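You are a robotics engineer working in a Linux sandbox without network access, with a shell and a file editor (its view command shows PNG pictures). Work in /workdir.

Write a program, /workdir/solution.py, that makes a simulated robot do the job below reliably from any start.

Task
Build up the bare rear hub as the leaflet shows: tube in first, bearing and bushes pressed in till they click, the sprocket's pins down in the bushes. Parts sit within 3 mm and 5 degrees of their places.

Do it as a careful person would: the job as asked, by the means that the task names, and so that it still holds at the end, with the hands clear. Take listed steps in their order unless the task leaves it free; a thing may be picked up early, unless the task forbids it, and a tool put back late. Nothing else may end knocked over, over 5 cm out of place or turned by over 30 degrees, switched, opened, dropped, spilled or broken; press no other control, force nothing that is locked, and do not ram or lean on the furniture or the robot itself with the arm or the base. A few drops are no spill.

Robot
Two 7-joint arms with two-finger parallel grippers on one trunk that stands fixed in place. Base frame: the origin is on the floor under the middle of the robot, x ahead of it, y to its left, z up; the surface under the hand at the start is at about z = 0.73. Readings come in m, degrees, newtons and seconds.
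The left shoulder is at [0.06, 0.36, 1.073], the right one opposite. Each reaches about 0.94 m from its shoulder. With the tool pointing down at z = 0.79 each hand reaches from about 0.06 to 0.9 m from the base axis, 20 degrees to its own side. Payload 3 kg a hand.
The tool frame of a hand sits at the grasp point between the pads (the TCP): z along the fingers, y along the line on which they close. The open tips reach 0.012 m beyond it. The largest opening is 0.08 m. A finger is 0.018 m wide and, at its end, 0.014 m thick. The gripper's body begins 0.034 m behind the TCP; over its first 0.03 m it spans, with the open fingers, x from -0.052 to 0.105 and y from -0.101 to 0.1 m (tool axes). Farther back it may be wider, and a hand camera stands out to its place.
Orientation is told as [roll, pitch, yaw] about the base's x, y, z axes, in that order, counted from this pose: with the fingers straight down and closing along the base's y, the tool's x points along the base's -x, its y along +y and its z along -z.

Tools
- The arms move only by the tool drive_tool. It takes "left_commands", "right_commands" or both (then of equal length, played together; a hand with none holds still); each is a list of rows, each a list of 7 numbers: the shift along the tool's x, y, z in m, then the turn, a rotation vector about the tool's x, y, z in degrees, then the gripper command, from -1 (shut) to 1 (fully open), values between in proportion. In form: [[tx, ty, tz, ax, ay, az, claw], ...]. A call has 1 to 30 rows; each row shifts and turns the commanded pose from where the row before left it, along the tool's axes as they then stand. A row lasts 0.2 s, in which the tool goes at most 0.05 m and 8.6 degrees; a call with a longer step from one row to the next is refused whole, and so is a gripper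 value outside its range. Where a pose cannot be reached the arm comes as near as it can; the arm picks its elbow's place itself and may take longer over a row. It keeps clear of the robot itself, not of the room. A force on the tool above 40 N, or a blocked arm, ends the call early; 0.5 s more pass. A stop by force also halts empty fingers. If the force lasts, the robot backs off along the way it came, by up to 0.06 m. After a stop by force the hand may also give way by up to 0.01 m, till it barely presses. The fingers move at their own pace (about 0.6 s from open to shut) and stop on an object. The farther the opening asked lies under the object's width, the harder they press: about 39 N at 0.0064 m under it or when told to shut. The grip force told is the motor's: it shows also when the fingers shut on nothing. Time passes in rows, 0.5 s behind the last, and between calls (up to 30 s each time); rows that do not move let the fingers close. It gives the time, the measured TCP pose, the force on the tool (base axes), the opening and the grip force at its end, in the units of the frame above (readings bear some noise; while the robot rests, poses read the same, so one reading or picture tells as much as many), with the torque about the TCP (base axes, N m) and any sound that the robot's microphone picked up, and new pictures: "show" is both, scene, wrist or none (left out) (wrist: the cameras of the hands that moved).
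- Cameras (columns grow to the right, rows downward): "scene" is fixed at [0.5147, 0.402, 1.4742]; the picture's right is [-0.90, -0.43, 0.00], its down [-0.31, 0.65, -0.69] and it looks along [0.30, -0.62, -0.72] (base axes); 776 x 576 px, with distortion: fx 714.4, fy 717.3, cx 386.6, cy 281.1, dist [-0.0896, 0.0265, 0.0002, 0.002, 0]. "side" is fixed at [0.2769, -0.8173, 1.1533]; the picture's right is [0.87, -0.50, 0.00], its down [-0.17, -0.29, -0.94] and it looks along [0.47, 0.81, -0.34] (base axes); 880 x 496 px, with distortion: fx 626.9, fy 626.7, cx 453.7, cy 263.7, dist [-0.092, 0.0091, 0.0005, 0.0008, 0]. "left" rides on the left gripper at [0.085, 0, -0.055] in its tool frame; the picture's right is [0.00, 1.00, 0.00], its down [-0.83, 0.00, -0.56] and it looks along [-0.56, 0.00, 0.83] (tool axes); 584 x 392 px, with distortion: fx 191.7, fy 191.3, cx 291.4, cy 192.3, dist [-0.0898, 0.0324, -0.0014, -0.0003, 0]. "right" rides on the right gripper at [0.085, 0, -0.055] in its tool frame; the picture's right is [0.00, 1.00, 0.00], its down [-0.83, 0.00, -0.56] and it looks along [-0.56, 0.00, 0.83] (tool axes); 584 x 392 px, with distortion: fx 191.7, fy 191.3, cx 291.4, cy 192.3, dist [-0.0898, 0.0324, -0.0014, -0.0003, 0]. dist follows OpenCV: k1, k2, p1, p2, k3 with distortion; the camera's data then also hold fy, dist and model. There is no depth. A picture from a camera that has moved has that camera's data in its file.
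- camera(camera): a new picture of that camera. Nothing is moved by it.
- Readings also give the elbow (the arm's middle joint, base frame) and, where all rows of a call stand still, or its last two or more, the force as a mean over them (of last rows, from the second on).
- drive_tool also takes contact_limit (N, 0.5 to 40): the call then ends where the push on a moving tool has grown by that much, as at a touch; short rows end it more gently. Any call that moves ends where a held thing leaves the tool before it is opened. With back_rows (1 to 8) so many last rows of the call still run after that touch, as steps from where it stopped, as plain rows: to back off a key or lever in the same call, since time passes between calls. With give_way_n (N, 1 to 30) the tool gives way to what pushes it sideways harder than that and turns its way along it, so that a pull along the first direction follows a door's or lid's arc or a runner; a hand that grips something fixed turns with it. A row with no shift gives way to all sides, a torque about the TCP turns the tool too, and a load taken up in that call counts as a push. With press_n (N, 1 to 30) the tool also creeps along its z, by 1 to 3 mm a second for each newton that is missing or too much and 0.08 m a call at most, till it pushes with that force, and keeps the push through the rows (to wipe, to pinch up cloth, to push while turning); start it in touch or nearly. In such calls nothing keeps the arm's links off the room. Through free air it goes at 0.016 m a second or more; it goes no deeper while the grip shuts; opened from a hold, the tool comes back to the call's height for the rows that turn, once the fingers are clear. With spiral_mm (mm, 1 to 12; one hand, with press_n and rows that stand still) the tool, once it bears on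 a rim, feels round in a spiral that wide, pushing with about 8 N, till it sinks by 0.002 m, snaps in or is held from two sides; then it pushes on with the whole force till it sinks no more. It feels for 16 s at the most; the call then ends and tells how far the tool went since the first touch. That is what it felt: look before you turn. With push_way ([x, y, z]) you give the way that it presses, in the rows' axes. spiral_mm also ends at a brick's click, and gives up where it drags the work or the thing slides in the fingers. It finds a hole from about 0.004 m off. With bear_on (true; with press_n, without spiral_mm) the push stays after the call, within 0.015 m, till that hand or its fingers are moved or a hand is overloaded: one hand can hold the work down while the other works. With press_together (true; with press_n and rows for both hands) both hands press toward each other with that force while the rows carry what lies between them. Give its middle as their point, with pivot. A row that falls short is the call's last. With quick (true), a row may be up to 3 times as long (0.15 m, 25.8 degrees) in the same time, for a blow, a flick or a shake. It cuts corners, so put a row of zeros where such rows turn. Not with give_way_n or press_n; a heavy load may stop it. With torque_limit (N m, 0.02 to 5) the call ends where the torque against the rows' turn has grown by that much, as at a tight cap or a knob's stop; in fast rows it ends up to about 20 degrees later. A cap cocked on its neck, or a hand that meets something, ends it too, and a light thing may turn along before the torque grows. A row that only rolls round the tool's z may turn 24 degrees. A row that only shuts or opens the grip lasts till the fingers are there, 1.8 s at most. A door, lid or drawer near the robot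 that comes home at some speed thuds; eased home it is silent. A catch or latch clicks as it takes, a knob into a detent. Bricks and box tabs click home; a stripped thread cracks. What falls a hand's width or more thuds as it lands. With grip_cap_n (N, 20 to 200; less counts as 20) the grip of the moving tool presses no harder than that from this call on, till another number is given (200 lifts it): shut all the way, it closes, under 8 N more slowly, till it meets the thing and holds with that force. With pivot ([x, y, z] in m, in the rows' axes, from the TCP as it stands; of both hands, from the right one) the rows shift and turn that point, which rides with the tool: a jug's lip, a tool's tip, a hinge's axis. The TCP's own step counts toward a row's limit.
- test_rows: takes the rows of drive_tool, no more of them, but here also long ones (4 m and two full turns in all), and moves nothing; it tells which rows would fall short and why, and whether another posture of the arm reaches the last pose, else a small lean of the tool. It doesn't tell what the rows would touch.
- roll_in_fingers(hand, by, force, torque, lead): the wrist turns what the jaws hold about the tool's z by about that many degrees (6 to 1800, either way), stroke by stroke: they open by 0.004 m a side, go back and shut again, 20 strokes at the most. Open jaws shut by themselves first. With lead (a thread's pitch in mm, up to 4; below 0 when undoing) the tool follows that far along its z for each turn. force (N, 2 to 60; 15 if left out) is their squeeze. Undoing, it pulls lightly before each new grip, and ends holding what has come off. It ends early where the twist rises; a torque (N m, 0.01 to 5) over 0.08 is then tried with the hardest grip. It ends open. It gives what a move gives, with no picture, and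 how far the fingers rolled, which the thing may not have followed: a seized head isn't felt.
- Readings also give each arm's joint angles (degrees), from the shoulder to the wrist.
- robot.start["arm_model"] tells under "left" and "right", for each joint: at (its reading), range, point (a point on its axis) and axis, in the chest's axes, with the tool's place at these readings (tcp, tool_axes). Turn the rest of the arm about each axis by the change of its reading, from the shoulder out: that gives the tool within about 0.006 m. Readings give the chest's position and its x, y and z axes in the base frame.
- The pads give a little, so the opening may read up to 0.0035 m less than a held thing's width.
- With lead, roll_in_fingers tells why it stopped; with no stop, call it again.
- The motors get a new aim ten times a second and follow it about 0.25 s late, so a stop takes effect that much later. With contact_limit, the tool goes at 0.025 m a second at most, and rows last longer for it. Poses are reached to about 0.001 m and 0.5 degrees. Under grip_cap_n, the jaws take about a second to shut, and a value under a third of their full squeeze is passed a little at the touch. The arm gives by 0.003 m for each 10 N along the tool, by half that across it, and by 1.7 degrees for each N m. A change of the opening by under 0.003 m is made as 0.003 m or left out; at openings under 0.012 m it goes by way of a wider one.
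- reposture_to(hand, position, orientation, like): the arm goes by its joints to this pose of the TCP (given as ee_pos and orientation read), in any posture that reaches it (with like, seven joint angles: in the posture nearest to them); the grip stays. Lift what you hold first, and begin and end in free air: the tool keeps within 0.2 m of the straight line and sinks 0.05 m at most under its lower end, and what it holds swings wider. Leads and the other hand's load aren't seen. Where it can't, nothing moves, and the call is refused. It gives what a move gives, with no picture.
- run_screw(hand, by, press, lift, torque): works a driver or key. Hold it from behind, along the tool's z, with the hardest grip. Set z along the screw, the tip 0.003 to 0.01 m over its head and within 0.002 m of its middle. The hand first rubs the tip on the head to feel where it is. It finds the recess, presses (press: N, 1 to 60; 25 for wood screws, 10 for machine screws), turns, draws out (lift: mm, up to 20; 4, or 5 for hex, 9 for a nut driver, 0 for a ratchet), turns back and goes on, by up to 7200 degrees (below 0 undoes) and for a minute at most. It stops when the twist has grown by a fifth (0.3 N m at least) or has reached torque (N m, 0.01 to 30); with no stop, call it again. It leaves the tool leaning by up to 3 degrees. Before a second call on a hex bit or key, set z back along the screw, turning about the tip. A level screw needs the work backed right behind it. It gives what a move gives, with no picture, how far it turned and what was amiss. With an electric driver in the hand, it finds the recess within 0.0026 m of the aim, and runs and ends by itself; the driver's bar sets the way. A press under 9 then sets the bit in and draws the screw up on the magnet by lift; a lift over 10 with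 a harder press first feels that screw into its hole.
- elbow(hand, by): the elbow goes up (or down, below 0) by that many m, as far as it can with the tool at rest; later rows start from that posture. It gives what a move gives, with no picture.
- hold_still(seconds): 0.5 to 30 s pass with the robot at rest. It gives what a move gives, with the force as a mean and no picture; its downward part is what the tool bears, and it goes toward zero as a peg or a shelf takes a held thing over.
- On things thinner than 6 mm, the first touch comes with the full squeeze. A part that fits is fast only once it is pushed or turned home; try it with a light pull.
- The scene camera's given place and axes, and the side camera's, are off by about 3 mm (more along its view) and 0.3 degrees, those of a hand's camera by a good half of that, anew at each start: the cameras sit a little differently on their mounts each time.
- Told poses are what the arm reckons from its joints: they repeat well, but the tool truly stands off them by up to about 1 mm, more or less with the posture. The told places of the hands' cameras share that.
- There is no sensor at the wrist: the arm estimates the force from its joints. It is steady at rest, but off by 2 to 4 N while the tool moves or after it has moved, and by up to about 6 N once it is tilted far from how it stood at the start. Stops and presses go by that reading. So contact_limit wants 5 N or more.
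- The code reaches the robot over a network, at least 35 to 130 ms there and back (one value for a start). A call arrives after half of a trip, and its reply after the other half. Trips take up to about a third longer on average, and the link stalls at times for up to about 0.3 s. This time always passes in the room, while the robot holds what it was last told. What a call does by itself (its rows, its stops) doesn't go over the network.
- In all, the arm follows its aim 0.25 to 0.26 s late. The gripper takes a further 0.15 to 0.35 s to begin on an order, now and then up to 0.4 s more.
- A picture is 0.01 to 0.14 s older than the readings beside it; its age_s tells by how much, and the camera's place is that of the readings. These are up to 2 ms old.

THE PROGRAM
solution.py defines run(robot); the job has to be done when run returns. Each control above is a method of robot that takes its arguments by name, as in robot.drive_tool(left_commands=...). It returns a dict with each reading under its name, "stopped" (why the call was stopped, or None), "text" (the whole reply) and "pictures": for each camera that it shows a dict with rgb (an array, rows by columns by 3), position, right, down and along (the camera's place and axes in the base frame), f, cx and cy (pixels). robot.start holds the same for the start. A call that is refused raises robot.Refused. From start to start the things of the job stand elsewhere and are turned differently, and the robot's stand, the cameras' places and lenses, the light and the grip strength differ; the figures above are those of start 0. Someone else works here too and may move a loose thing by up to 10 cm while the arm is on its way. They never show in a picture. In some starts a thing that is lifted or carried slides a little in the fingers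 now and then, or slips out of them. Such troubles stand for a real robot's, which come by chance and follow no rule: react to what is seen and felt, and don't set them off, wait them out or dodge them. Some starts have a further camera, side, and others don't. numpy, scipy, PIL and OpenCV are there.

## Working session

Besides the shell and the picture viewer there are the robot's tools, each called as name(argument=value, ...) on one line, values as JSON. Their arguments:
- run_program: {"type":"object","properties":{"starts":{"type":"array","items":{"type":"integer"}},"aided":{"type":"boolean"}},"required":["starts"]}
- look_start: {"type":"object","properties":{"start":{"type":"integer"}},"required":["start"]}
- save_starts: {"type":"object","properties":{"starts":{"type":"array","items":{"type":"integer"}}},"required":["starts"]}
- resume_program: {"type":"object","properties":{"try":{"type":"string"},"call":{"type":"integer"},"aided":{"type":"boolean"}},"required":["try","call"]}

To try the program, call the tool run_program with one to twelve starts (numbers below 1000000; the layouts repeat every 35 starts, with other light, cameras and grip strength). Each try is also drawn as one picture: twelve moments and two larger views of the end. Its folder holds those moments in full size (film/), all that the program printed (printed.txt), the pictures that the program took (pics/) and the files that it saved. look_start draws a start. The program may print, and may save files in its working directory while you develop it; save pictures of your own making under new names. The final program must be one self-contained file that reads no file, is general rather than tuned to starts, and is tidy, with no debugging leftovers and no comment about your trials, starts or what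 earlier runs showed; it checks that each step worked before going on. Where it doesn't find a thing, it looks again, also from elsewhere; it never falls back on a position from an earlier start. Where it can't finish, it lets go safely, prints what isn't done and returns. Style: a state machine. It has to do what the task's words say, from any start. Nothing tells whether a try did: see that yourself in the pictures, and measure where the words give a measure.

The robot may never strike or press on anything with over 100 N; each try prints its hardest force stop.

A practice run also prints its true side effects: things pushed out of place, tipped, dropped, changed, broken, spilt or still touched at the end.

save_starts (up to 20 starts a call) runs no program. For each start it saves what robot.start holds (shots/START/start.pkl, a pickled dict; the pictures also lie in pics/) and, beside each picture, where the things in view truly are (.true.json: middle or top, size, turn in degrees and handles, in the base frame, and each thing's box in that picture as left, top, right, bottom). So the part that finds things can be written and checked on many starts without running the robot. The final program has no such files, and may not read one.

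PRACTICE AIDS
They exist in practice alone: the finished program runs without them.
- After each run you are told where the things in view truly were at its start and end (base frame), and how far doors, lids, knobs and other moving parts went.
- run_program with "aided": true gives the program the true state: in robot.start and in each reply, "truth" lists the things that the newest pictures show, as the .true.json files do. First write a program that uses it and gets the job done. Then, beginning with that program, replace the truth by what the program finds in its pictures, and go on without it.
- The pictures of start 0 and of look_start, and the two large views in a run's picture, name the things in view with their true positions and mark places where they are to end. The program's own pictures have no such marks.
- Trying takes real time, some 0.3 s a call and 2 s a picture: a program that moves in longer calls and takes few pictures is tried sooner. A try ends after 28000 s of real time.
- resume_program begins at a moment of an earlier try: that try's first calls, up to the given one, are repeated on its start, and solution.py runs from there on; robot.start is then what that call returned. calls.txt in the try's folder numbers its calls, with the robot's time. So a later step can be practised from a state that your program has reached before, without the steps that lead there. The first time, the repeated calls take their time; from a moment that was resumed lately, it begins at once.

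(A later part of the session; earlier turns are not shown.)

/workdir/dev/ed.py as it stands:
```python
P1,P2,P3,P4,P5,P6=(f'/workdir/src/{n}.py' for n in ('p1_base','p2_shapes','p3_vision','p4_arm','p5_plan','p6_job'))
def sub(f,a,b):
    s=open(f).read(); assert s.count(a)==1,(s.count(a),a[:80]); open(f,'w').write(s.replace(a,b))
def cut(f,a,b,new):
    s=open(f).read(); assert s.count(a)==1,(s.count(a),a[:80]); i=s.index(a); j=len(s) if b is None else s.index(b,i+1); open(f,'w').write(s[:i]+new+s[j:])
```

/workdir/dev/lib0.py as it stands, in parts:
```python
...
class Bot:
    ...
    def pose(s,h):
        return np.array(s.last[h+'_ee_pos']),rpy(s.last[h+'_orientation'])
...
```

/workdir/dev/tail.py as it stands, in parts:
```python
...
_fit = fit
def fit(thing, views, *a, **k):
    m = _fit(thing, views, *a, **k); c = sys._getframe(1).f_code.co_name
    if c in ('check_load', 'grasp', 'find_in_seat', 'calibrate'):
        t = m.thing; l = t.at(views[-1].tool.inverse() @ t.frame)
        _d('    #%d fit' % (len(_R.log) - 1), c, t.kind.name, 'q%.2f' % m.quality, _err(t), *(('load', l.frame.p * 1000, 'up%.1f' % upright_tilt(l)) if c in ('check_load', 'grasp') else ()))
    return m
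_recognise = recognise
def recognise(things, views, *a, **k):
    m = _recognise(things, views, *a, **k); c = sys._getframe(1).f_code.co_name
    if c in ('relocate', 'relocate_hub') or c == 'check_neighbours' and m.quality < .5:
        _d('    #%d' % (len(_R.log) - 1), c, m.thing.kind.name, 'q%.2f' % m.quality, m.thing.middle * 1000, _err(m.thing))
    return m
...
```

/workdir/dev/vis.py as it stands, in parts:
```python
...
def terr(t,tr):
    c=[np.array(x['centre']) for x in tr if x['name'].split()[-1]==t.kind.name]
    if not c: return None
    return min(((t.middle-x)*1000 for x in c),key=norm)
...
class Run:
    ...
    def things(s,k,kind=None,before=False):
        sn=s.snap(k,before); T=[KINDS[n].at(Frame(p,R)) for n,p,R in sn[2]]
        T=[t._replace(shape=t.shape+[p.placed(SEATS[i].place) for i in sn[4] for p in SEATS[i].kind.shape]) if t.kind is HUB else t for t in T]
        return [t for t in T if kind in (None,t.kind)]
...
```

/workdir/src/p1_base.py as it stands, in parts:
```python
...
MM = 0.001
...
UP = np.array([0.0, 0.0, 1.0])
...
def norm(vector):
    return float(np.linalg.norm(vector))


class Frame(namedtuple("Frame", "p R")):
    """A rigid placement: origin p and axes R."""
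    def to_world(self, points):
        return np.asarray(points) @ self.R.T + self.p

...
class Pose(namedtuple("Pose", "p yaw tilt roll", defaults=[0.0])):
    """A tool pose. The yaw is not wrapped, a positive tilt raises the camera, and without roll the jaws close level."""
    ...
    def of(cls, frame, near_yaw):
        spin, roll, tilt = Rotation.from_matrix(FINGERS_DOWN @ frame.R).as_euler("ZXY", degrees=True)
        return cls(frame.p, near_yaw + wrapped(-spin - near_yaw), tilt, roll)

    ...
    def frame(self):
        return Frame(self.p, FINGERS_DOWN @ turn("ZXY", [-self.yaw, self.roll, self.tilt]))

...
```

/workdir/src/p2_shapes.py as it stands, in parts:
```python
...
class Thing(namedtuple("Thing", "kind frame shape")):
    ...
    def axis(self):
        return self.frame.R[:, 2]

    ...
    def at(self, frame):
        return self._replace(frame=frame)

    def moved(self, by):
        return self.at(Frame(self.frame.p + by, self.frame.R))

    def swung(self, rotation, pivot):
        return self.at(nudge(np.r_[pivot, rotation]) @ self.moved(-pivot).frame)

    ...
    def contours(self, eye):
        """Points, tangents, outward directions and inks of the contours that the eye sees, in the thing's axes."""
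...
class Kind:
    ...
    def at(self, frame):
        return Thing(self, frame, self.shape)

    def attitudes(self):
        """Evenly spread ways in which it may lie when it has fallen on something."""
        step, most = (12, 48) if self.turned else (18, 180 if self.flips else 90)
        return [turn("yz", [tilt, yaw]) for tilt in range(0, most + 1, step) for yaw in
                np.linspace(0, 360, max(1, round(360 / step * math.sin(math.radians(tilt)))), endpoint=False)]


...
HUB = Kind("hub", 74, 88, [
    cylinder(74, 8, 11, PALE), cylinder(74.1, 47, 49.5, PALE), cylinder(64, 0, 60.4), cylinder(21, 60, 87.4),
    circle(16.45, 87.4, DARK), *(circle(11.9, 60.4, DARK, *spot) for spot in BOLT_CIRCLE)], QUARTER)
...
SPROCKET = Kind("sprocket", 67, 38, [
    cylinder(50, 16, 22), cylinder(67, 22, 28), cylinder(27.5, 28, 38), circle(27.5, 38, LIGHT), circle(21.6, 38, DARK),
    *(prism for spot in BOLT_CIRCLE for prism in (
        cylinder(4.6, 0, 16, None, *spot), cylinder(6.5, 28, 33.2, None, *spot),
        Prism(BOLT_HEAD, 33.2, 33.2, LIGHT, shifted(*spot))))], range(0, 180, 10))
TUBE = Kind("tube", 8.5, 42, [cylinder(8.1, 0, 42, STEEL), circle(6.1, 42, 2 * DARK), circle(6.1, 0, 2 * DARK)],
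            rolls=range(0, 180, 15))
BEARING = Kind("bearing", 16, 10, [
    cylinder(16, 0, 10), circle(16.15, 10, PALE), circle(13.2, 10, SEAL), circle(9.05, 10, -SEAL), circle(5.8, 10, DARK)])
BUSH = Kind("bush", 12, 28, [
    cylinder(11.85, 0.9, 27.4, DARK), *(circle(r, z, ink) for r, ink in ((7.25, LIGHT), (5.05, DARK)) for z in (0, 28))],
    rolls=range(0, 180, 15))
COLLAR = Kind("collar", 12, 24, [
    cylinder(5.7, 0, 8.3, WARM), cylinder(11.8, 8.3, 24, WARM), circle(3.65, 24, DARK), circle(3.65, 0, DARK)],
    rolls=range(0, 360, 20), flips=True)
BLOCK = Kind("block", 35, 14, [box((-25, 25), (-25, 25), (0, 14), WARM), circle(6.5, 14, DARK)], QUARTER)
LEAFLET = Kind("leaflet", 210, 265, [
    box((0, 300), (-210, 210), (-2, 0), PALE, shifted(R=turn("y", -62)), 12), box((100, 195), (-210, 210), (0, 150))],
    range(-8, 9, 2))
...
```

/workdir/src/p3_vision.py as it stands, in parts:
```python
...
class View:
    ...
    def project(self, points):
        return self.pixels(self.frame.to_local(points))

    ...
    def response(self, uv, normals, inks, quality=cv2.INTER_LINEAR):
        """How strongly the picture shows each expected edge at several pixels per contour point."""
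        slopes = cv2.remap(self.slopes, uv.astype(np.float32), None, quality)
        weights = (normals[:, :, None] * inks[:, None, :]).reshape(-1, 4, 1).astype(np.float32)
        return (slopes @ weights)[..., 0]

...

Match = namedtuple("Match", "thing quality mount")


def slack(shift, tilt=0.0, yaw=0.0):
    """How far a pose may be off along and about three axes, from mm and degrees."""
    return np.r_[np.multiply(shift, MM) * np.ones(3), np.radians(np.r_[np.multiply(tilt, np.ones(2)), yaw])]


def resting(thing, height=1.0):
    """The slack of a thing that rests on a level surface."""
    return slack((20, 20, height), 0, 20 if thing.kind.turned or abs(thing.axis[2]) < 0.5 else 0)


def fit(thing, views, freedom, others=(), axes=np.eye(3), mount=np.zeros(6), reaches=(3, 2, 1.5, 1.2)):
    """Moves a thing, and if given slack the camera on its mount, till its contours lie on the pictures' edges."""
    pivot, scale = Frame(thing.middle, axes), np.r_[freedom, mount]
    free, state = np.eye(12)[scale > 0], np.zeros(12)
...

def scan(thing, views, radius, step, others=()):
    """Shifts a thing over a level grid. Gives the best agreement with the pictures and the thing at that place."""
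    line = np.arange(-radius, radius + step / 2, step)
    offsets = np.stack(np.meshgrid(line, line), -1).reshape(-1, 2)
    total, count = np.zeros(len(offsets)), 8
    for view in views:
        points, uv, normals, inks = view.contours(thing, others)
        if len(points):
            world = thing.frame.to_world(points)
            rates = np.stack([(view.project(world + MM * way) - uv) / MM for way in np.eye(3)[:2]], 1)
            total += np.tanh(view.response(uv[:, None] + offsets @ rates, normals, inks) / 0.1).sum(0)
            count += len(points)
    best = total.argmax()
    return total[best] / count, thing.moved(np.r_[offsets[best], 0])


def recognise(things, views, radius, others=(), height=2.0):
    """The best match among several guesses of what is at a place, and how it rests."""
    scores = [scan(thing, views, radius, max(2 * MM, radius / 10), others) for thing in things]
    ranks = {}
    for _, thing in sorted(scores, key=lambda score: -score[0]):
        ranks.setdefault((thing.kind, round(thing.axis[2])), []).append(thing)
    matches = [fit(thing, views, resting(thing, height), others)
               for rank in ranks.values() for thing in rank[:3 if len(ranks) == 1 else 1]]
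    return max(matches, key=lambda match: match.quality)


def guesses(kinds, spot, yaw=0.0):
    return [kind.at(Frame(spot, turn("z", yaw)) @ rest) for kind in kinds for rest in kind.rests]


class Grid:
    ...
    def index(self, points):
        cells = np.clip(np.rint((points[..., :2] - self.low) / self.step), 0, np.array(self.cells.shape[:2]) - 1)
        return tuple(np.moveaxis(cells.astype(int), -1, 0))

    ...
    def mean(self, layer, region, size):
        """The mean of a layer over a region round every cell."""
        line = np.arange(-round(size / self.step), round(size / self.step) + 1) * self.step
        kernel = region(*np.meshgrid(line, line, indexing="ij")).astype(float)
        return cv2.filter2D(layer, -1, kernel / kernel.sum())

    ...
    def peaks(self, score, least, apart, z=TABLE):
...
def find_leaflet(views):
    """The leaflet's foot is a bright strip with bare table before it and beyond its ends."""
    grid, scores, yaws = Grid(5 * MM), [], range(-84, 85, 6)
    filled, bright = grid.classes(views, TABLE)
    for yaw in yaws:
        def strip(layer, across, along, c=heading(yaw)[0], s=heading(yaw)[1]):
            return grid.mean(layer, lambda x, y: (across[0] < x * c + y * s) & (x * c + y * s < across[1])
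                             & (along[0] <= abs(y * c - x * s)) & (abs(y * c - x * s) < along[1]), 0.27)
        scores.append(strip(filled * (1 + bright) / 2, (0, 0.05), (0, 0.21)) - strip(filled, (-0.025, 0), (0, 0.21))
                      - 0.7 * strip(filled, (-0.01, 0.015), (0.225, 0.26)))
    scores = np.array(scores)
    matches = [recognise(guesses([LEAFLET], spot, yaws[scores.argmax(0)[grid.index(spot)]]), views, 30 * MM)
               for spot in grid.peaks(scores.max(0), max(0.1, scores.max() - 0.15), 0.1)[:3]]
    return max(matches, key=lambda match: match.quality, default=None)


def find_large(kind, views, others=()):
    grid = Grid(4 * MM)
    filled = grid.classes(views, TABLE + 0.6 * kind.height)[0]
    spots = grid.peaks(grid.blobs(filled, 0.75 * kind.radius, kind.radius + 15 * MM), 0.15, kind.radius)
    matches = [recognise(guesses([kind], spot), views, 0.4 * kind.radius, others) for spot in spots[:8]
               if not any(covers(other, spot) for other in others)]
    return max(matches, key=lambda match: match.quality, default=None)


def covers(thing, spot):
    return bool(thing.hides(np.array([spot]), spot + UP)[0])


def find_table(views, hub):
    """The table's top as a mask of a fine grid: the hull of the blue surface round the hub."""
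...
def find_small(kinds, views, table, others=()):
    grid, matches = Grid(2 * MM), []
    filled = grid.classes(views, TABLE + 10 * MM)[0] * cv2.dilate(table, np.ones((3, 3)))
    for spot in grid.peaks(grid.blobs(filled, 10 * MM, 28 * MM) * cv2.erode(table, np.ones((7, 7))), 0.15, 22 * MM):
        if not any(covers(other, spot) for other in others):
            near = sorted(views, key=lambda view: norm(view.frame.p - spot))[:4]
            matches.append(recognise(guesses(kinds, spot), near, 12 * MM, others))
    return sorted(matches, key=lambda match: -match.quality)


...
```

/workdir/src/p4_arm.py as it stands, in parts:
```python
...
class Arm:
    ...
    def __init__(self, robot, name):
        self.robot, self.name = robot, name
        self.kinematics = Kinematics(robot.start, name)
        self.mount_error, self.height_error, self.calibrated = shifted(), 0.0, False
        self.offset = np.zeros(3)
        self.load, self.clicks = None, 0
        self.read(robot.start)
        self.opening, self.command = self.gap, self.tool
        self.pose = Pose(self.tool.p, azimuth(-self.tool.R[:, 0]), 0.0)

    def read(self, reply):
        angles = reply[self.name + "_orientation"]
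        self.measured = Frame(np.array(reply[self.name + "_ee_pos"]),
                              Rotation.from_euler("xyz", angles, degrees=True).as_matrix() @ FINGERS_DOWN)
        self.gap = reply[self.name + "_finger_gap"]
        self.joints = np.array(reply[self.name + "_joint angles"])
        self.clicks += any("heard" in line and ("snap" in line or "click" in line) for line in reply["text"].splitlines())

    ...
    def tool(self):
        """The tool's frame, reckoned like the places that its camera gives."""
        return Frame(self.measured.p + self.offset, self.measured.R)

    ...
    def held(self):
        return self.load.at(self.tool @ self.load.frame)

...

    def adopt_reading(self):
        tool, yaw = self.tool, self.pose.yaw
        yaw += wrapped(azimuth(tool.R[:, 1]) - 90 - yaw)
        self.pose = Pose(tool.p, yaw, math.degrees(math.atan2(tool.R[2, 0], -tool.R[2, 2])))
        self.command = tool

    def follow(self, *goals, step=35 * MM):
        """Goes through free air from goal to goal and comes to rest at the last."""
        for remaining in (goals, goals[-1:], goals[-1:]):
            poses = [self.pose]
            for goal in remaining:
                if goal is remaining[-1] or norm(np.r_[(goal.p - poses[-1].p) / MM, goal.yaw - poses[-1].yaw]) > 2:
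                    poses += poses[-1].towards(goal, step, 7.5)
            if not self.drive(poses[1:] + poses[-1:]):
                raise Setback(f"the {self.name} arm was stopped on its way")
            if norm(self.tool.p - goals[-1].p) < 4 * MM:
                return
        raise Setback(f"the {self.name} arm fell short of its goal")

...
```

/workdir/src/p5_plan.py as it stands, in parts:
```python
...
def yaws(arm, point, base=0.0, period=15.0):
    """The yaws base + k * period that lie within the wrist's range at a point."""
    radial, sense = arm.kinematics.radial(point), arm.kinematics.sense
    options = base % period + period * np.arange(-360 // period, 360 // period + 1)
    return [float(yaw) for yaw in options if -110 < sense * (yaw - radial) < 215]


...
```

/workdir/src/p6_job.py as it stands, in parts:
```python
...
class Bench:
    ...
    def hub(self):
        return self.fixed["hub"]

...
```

```bash
cd /workdir && cat > dev/e2.py <<'E'
from ed import *
# ---- p2
sub(P2,'''    def attitudes(self):''','''    def centred(self, middle, R):
        return self.at(Frame(middle - R[:, 2] * self.height / 2, R))

    def attitudes(self):''')
# ---- p3
cut(P3,'def resting(','def fit(','''def resting(thing, height=1.0):
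    """The slack of a thing that rests on the table or on other things."""
    if not thing.on_table:
        return slack((20, 20, 3), 4, 20 if thing.kind.turned else 4)
    return slack((20, 20, height), 0, 20 if thing.kind.turned or not thing.standing else 0)


''')
cut(P3,'def scan(','def recognise(','''def lattice(step, *reaches):
    """Evenly spaced offsets that reach so far along each axis."""
    lines = [np.arange(-round(reach / step), round(reach / step) + 1) * step for reach in reaches]
    return np.stack(np.meshgrid(*lines), -1).reshape(-1, 3)


def scan(thing, views, offsets, others=()):
    """Tries a thing at many offsets. Gives the best agreement with the pictures and the thing at that place."""
    total, count = np.zeros(len(offsets)), 8
    for view in views:
        points, uv, normals, inks = view.contours(thing, others)
        if len(points):
            world = thing.frame.to_world(points)
            rates = (view.project(world[:, None] + MM * np.eye(3)) - uv[:, None]) / MM
            total += np.tanh(view.response(uv[:, None] + offsets @ rates, normals, inks) / 0.1).sum(0)
            count += len(points)
    best = total.argmax()
    return total[best] / count, thing.moved(offsets[best])


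def ranked(scores):
    return [thing for _, thing in sorted(scores, key=lambda score: -score[0])]


def best_of(matches):
    return max(matches, key=lambda match: match.quality, default=Match(None, 0.0, None))


''')
cut(P3,'''    scores = [scan(thing, views, radius, max(2''','def guesses(','''    offsets, ranks = lattice(max(2 * MM, radius / 10), radius, radius, 0), {}
    for thing in ranked(scan(thing, views, offsets, others) for thing in things):
        ranks.setdefault((thing.kind, round(thing.axis[2])), []).append(thing)
    return best_of(fit(thing, views, resting(thing, height), others)
                   for rank in ranks.values() for thing in rank[:3 if len(ranks) == 1 else 1])


def find_stray(kind, views, places, others):
    """Looks for a part whose middle is at one of the places, however it lies."""
    blocks = np.unique(np.floor(places / (30 * MM)), axis=0, return_inverse=True)[1].ravel()
    groups, matches = [places[blocks == k] for k in np.unique(blocks)], []
    for attitudes in ([rest.R for rest in kind.rests], kind.attitudes()):
        found = ranked(scan(kind.centred(group.mean(0), R), views, group - group.mean(0))
                       for group in groups for R in attitudes)
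        for thing in found[:10]:
            thing = fit(thing, views, slack(5, 10, 10), others, reaches=(4, 3, 2)).thing
            spun = [thing.swung(thing.axis * math.radians(spin), thing.middle)
                    for spin in range(0, 180, 6 if kind.turned else 180)]
            thing = ranked(scan(option, views, np.zeros((1, 3)), others) for option in spun)[0]
            matches.append(fit(thing, views, slack(5, 10, 10), others))
        if best_of(matches).quality > 0.65:
            break
    return best_of(matches)


def find_in_fingers(held, view, others):
    """A load anew: where it was unless the picture clearly tells that it has slid or swung between the pads."""
    axes, spin = view.tool.R, 3 * held.kind.turned

    def refit(thing):
        return fit(thing, [view], slack((4, 0.5, 4), (0, 8), spin), others, axes, reaches=(7, 5, 3, 2, 1.5, 1.2))

    steady, slid = fit(held, [view], slack(0.3, 0, spin / 10), others, axes), refit(held)
    strained = norm(view.project(steady.thing.middle) - view.project(held.middle)) > 1.0
    match = slid if slid.quality > steady.quality * (1.0 if strained else 1.4) else steady._replace(thing=held)
    if match.quality > SURE:
        return match
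    offsets = lattice(1.5 * MM, 12 * MM, 0, 15 * MM) @ axes.T
    swings = [held.swung(axes[:, 1] * math.radians(angle), view.tool.to_world(6 * MM * UP)) for angle in range(-64, 65, 8)]
    far = best_of(refit(thing) for thing in ranked(scan(thing, [view], offsets) for thing in swings)[:5])
    return far if far.quality > 1.4 * match.quality else match


''')
sub(P3,'''Match = namedtuple("Match", "thing quality mount")
''','''Match = namedtuple("Match", "thing quality mount")
SURE, LIKELY = 0.45, 0.3
''')
sub(P3,'''    matches = [recognise(guesses([LEAFLET], spot, yaws[scores.argmax(0)[grid.index(spot)]]), views, 30 * MM)
               for spot in grid.peaks(scores.max(0), max(0.1, scores.max() - 0.15), 0.1)[:3]]
    return max(matches, key=lambda match: match.quality, default=None)
''','''    return best_of(recognise(guesses([LEAFLET], spot, yaws[scores.argmax(0)[grid.index(spot)]]), views, 30 * MM)
                   for spot in grid.peaks(scores.max(0), max(0.1, scores.max() - 0.15), 0.1)[:3])
''')
sub(P3,'''    matches = [recognise(guesses([kind], spot), views, 0.4 * kind.radius, others) for spot in spots[:8]
               if not any(covers(other, spot) for other in others)]
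    return max(matches, key=lambda match: match.quality, default=None)
''','''    return [recognise(guesses([kind], spot), views, 0.4 * kind.radius, others) for spot in spots[:8]
            if not any(covers(other, spot) for other in others)]
''')
sub(P3,'''    return sorted(matches, key=lambda match: -match.quality)
''','''    return matches
''')
# ---- p4
cut(P4,'''    def adopt_reading(self):''','''    def follow(''','''    def adopt_reading(self):
        self.pose, self.command = Pose.of(self.tool, self.pose.yaw), self.tool

''')
sub(P4,'self.load, self.clicks = None, 0','self.load, self.clicked = None, False')
sub(P4,'self.clicks += any(','self.clicked |= any(')
E
python dev/e2.py && cat > dev/t_survey.py <<'E'
from vis import *
import re
exec(''.join(open(f).read() for f in sorted(glob.glob('/workdir/src/p[45]*.py'))))
for name in sys.argv[1:]:
    r=Run(name); sv=[(r.S[i-1][1],s[1]) for i,s in enumerate(r.S) if s[0]=='survey']
    a,b=sv[0]; V=[r.view(k,True) for k in r.F if a<k<=b]; tr={}
    for v in V:
        for x in v.truth or []: tr[(x['name'],tuple(np.round(x['centre'],2)))]=x
    tr=list(tr.values()); t0=time.time()
    lf=find_leaflet(V); hub=best_of(find_large(HUB,V,[lf.thing])); T=[lf.thing,hub.thing]; line='lf%.0f hub%.0f'%(lf.quality*100,hub.quality*100)
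    def tag(m):
        e=terr(m.thing,tr); return '%s%s%.0f'%('' if e is not None and norm(e)<8 else '~',m.thing.kind.name[:3],m.quality*100)
    for k in (SPROCKET,BLOCK):
        M=sorted(find_large(k,V,T),key=lambda m:-m.quality); line+=' | '+' '.join(map(tag,M[:2]))
        if M and M[0].quality>.45: T.append(M[0].thing)
    M=sorted(find_small((TUBE,BEARING,BUSH,COLLAR),V,find_table(V,hub.thing),T),key=lambda m:-m.quality)
    print(name[4:],line,'|',*map(tag,M[:10]),'t%d'%(time.time()-t0),flush=True)
E
(python dev/t_survey.py 011_start{0,1,5,7,8} 010_start{2,3} > /tmp/a & python dev/t_survey.py 011_start{9,10,11,12,20} 010_start{4,6} > /tmp/b; wait; cat /tmp/a /tmp/b)
```

```text
start0 lf85 hub76 | spr84 ~spr12 | blo66 ~blo15 | bea88 bus78 col76 bus76 bus76 tub75 bus74 ~tub31 ~tub26 ~tub26 t18
start1 lf75 hub80 | spr88 ~spr10 | blo77 ~blo21 | bea83 tub78 col73 bus71 bus68 bus68 bus63 ~tub46 ~tub32 ~tub32 t20
start5 lf44 hub54 | spr71 ~spr9 | blo57 ~blo25 | bea65 bus59 col58 tub56 bus48 bus48 bus47 ~bus41 ~tub34 ~tub33 t22
start7 lf44 hub69 | spr70 ~spr11 | blo67 ~blo21 | bea84 bus73 bus73 bus69 bus68 tub55 col55 ~bus47 ~col40 ~tub33 t18
start8 lf73 hub65 | spr67 ~spr12 | blo59 ~blo17 | bea83 tub70 bus69 col68 bus64 bus61 bus61 ~tub33 ~tub32 ~tub31 t15
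start2 lf69 hub65 | spr64 ~spr14 | blo65 ~blo13 | bea65 bus63 bus59 bus59 bus58 tub56 col54 ~tub28 ~tub27 ~tub25 t15
start3 lf59 hub58 | spr86 ~spr12 | blo74 ~blo19 | col72 bus68 tub66 bus64 bea62 bus61 ~tub55 bus51 ~tub33 ~tub25 t22
start9 lf87 hub81 | spr80 ~spr11 | blo72 ~blo14 | tub77 bus73 bea70 bus69 bus67 bus67 col45 ~tub38 ~tub34 ~tub33 t24
start10 lf82 hub80 | spr80 ~spr7 | blo76 ~blo23 | bea84 bus74 col71 bus71 tub70 bus68 bus65 ~tub36 ~tub32 ~bus31 t23
start11 lf66 hub78 | spr85 ~spr12 | blo78 ~blo23 | bea80 col75 bus72 bus67 bus67 tub66 bus65 ~col38 ~tub30 ~tub29 t24
start12 lf45 hub53 | spr58 ~spr12 | blo57 ~blo23 | bea56 bus52 bus50 col49 bus47 bus47 ~tub44 ~tub33 ~tub31 ~tub29 t22
start20 lf79 hub87 | spr89 ~spr11 | blo76 ~blo22 | bea82 bus80 col79 bus79 tub78 tub78 bus77 bus77 ~col28 ~tub24 t14
start4 lf79 hub73 | spr67 ~spr12 | blo71 ~blo14 | bus69 bea68 bus59 tub59 col56 bus55 bus54 ~tub32 ~tub26 ~tub25 t17
start6 lf46 hub76 | spr72 ~spr11 | blo64 ~blo22 | bea86 bus68 tub65 bus64 bus62 col60 bus58 ~col46 bus31 ~tub29 t24
```

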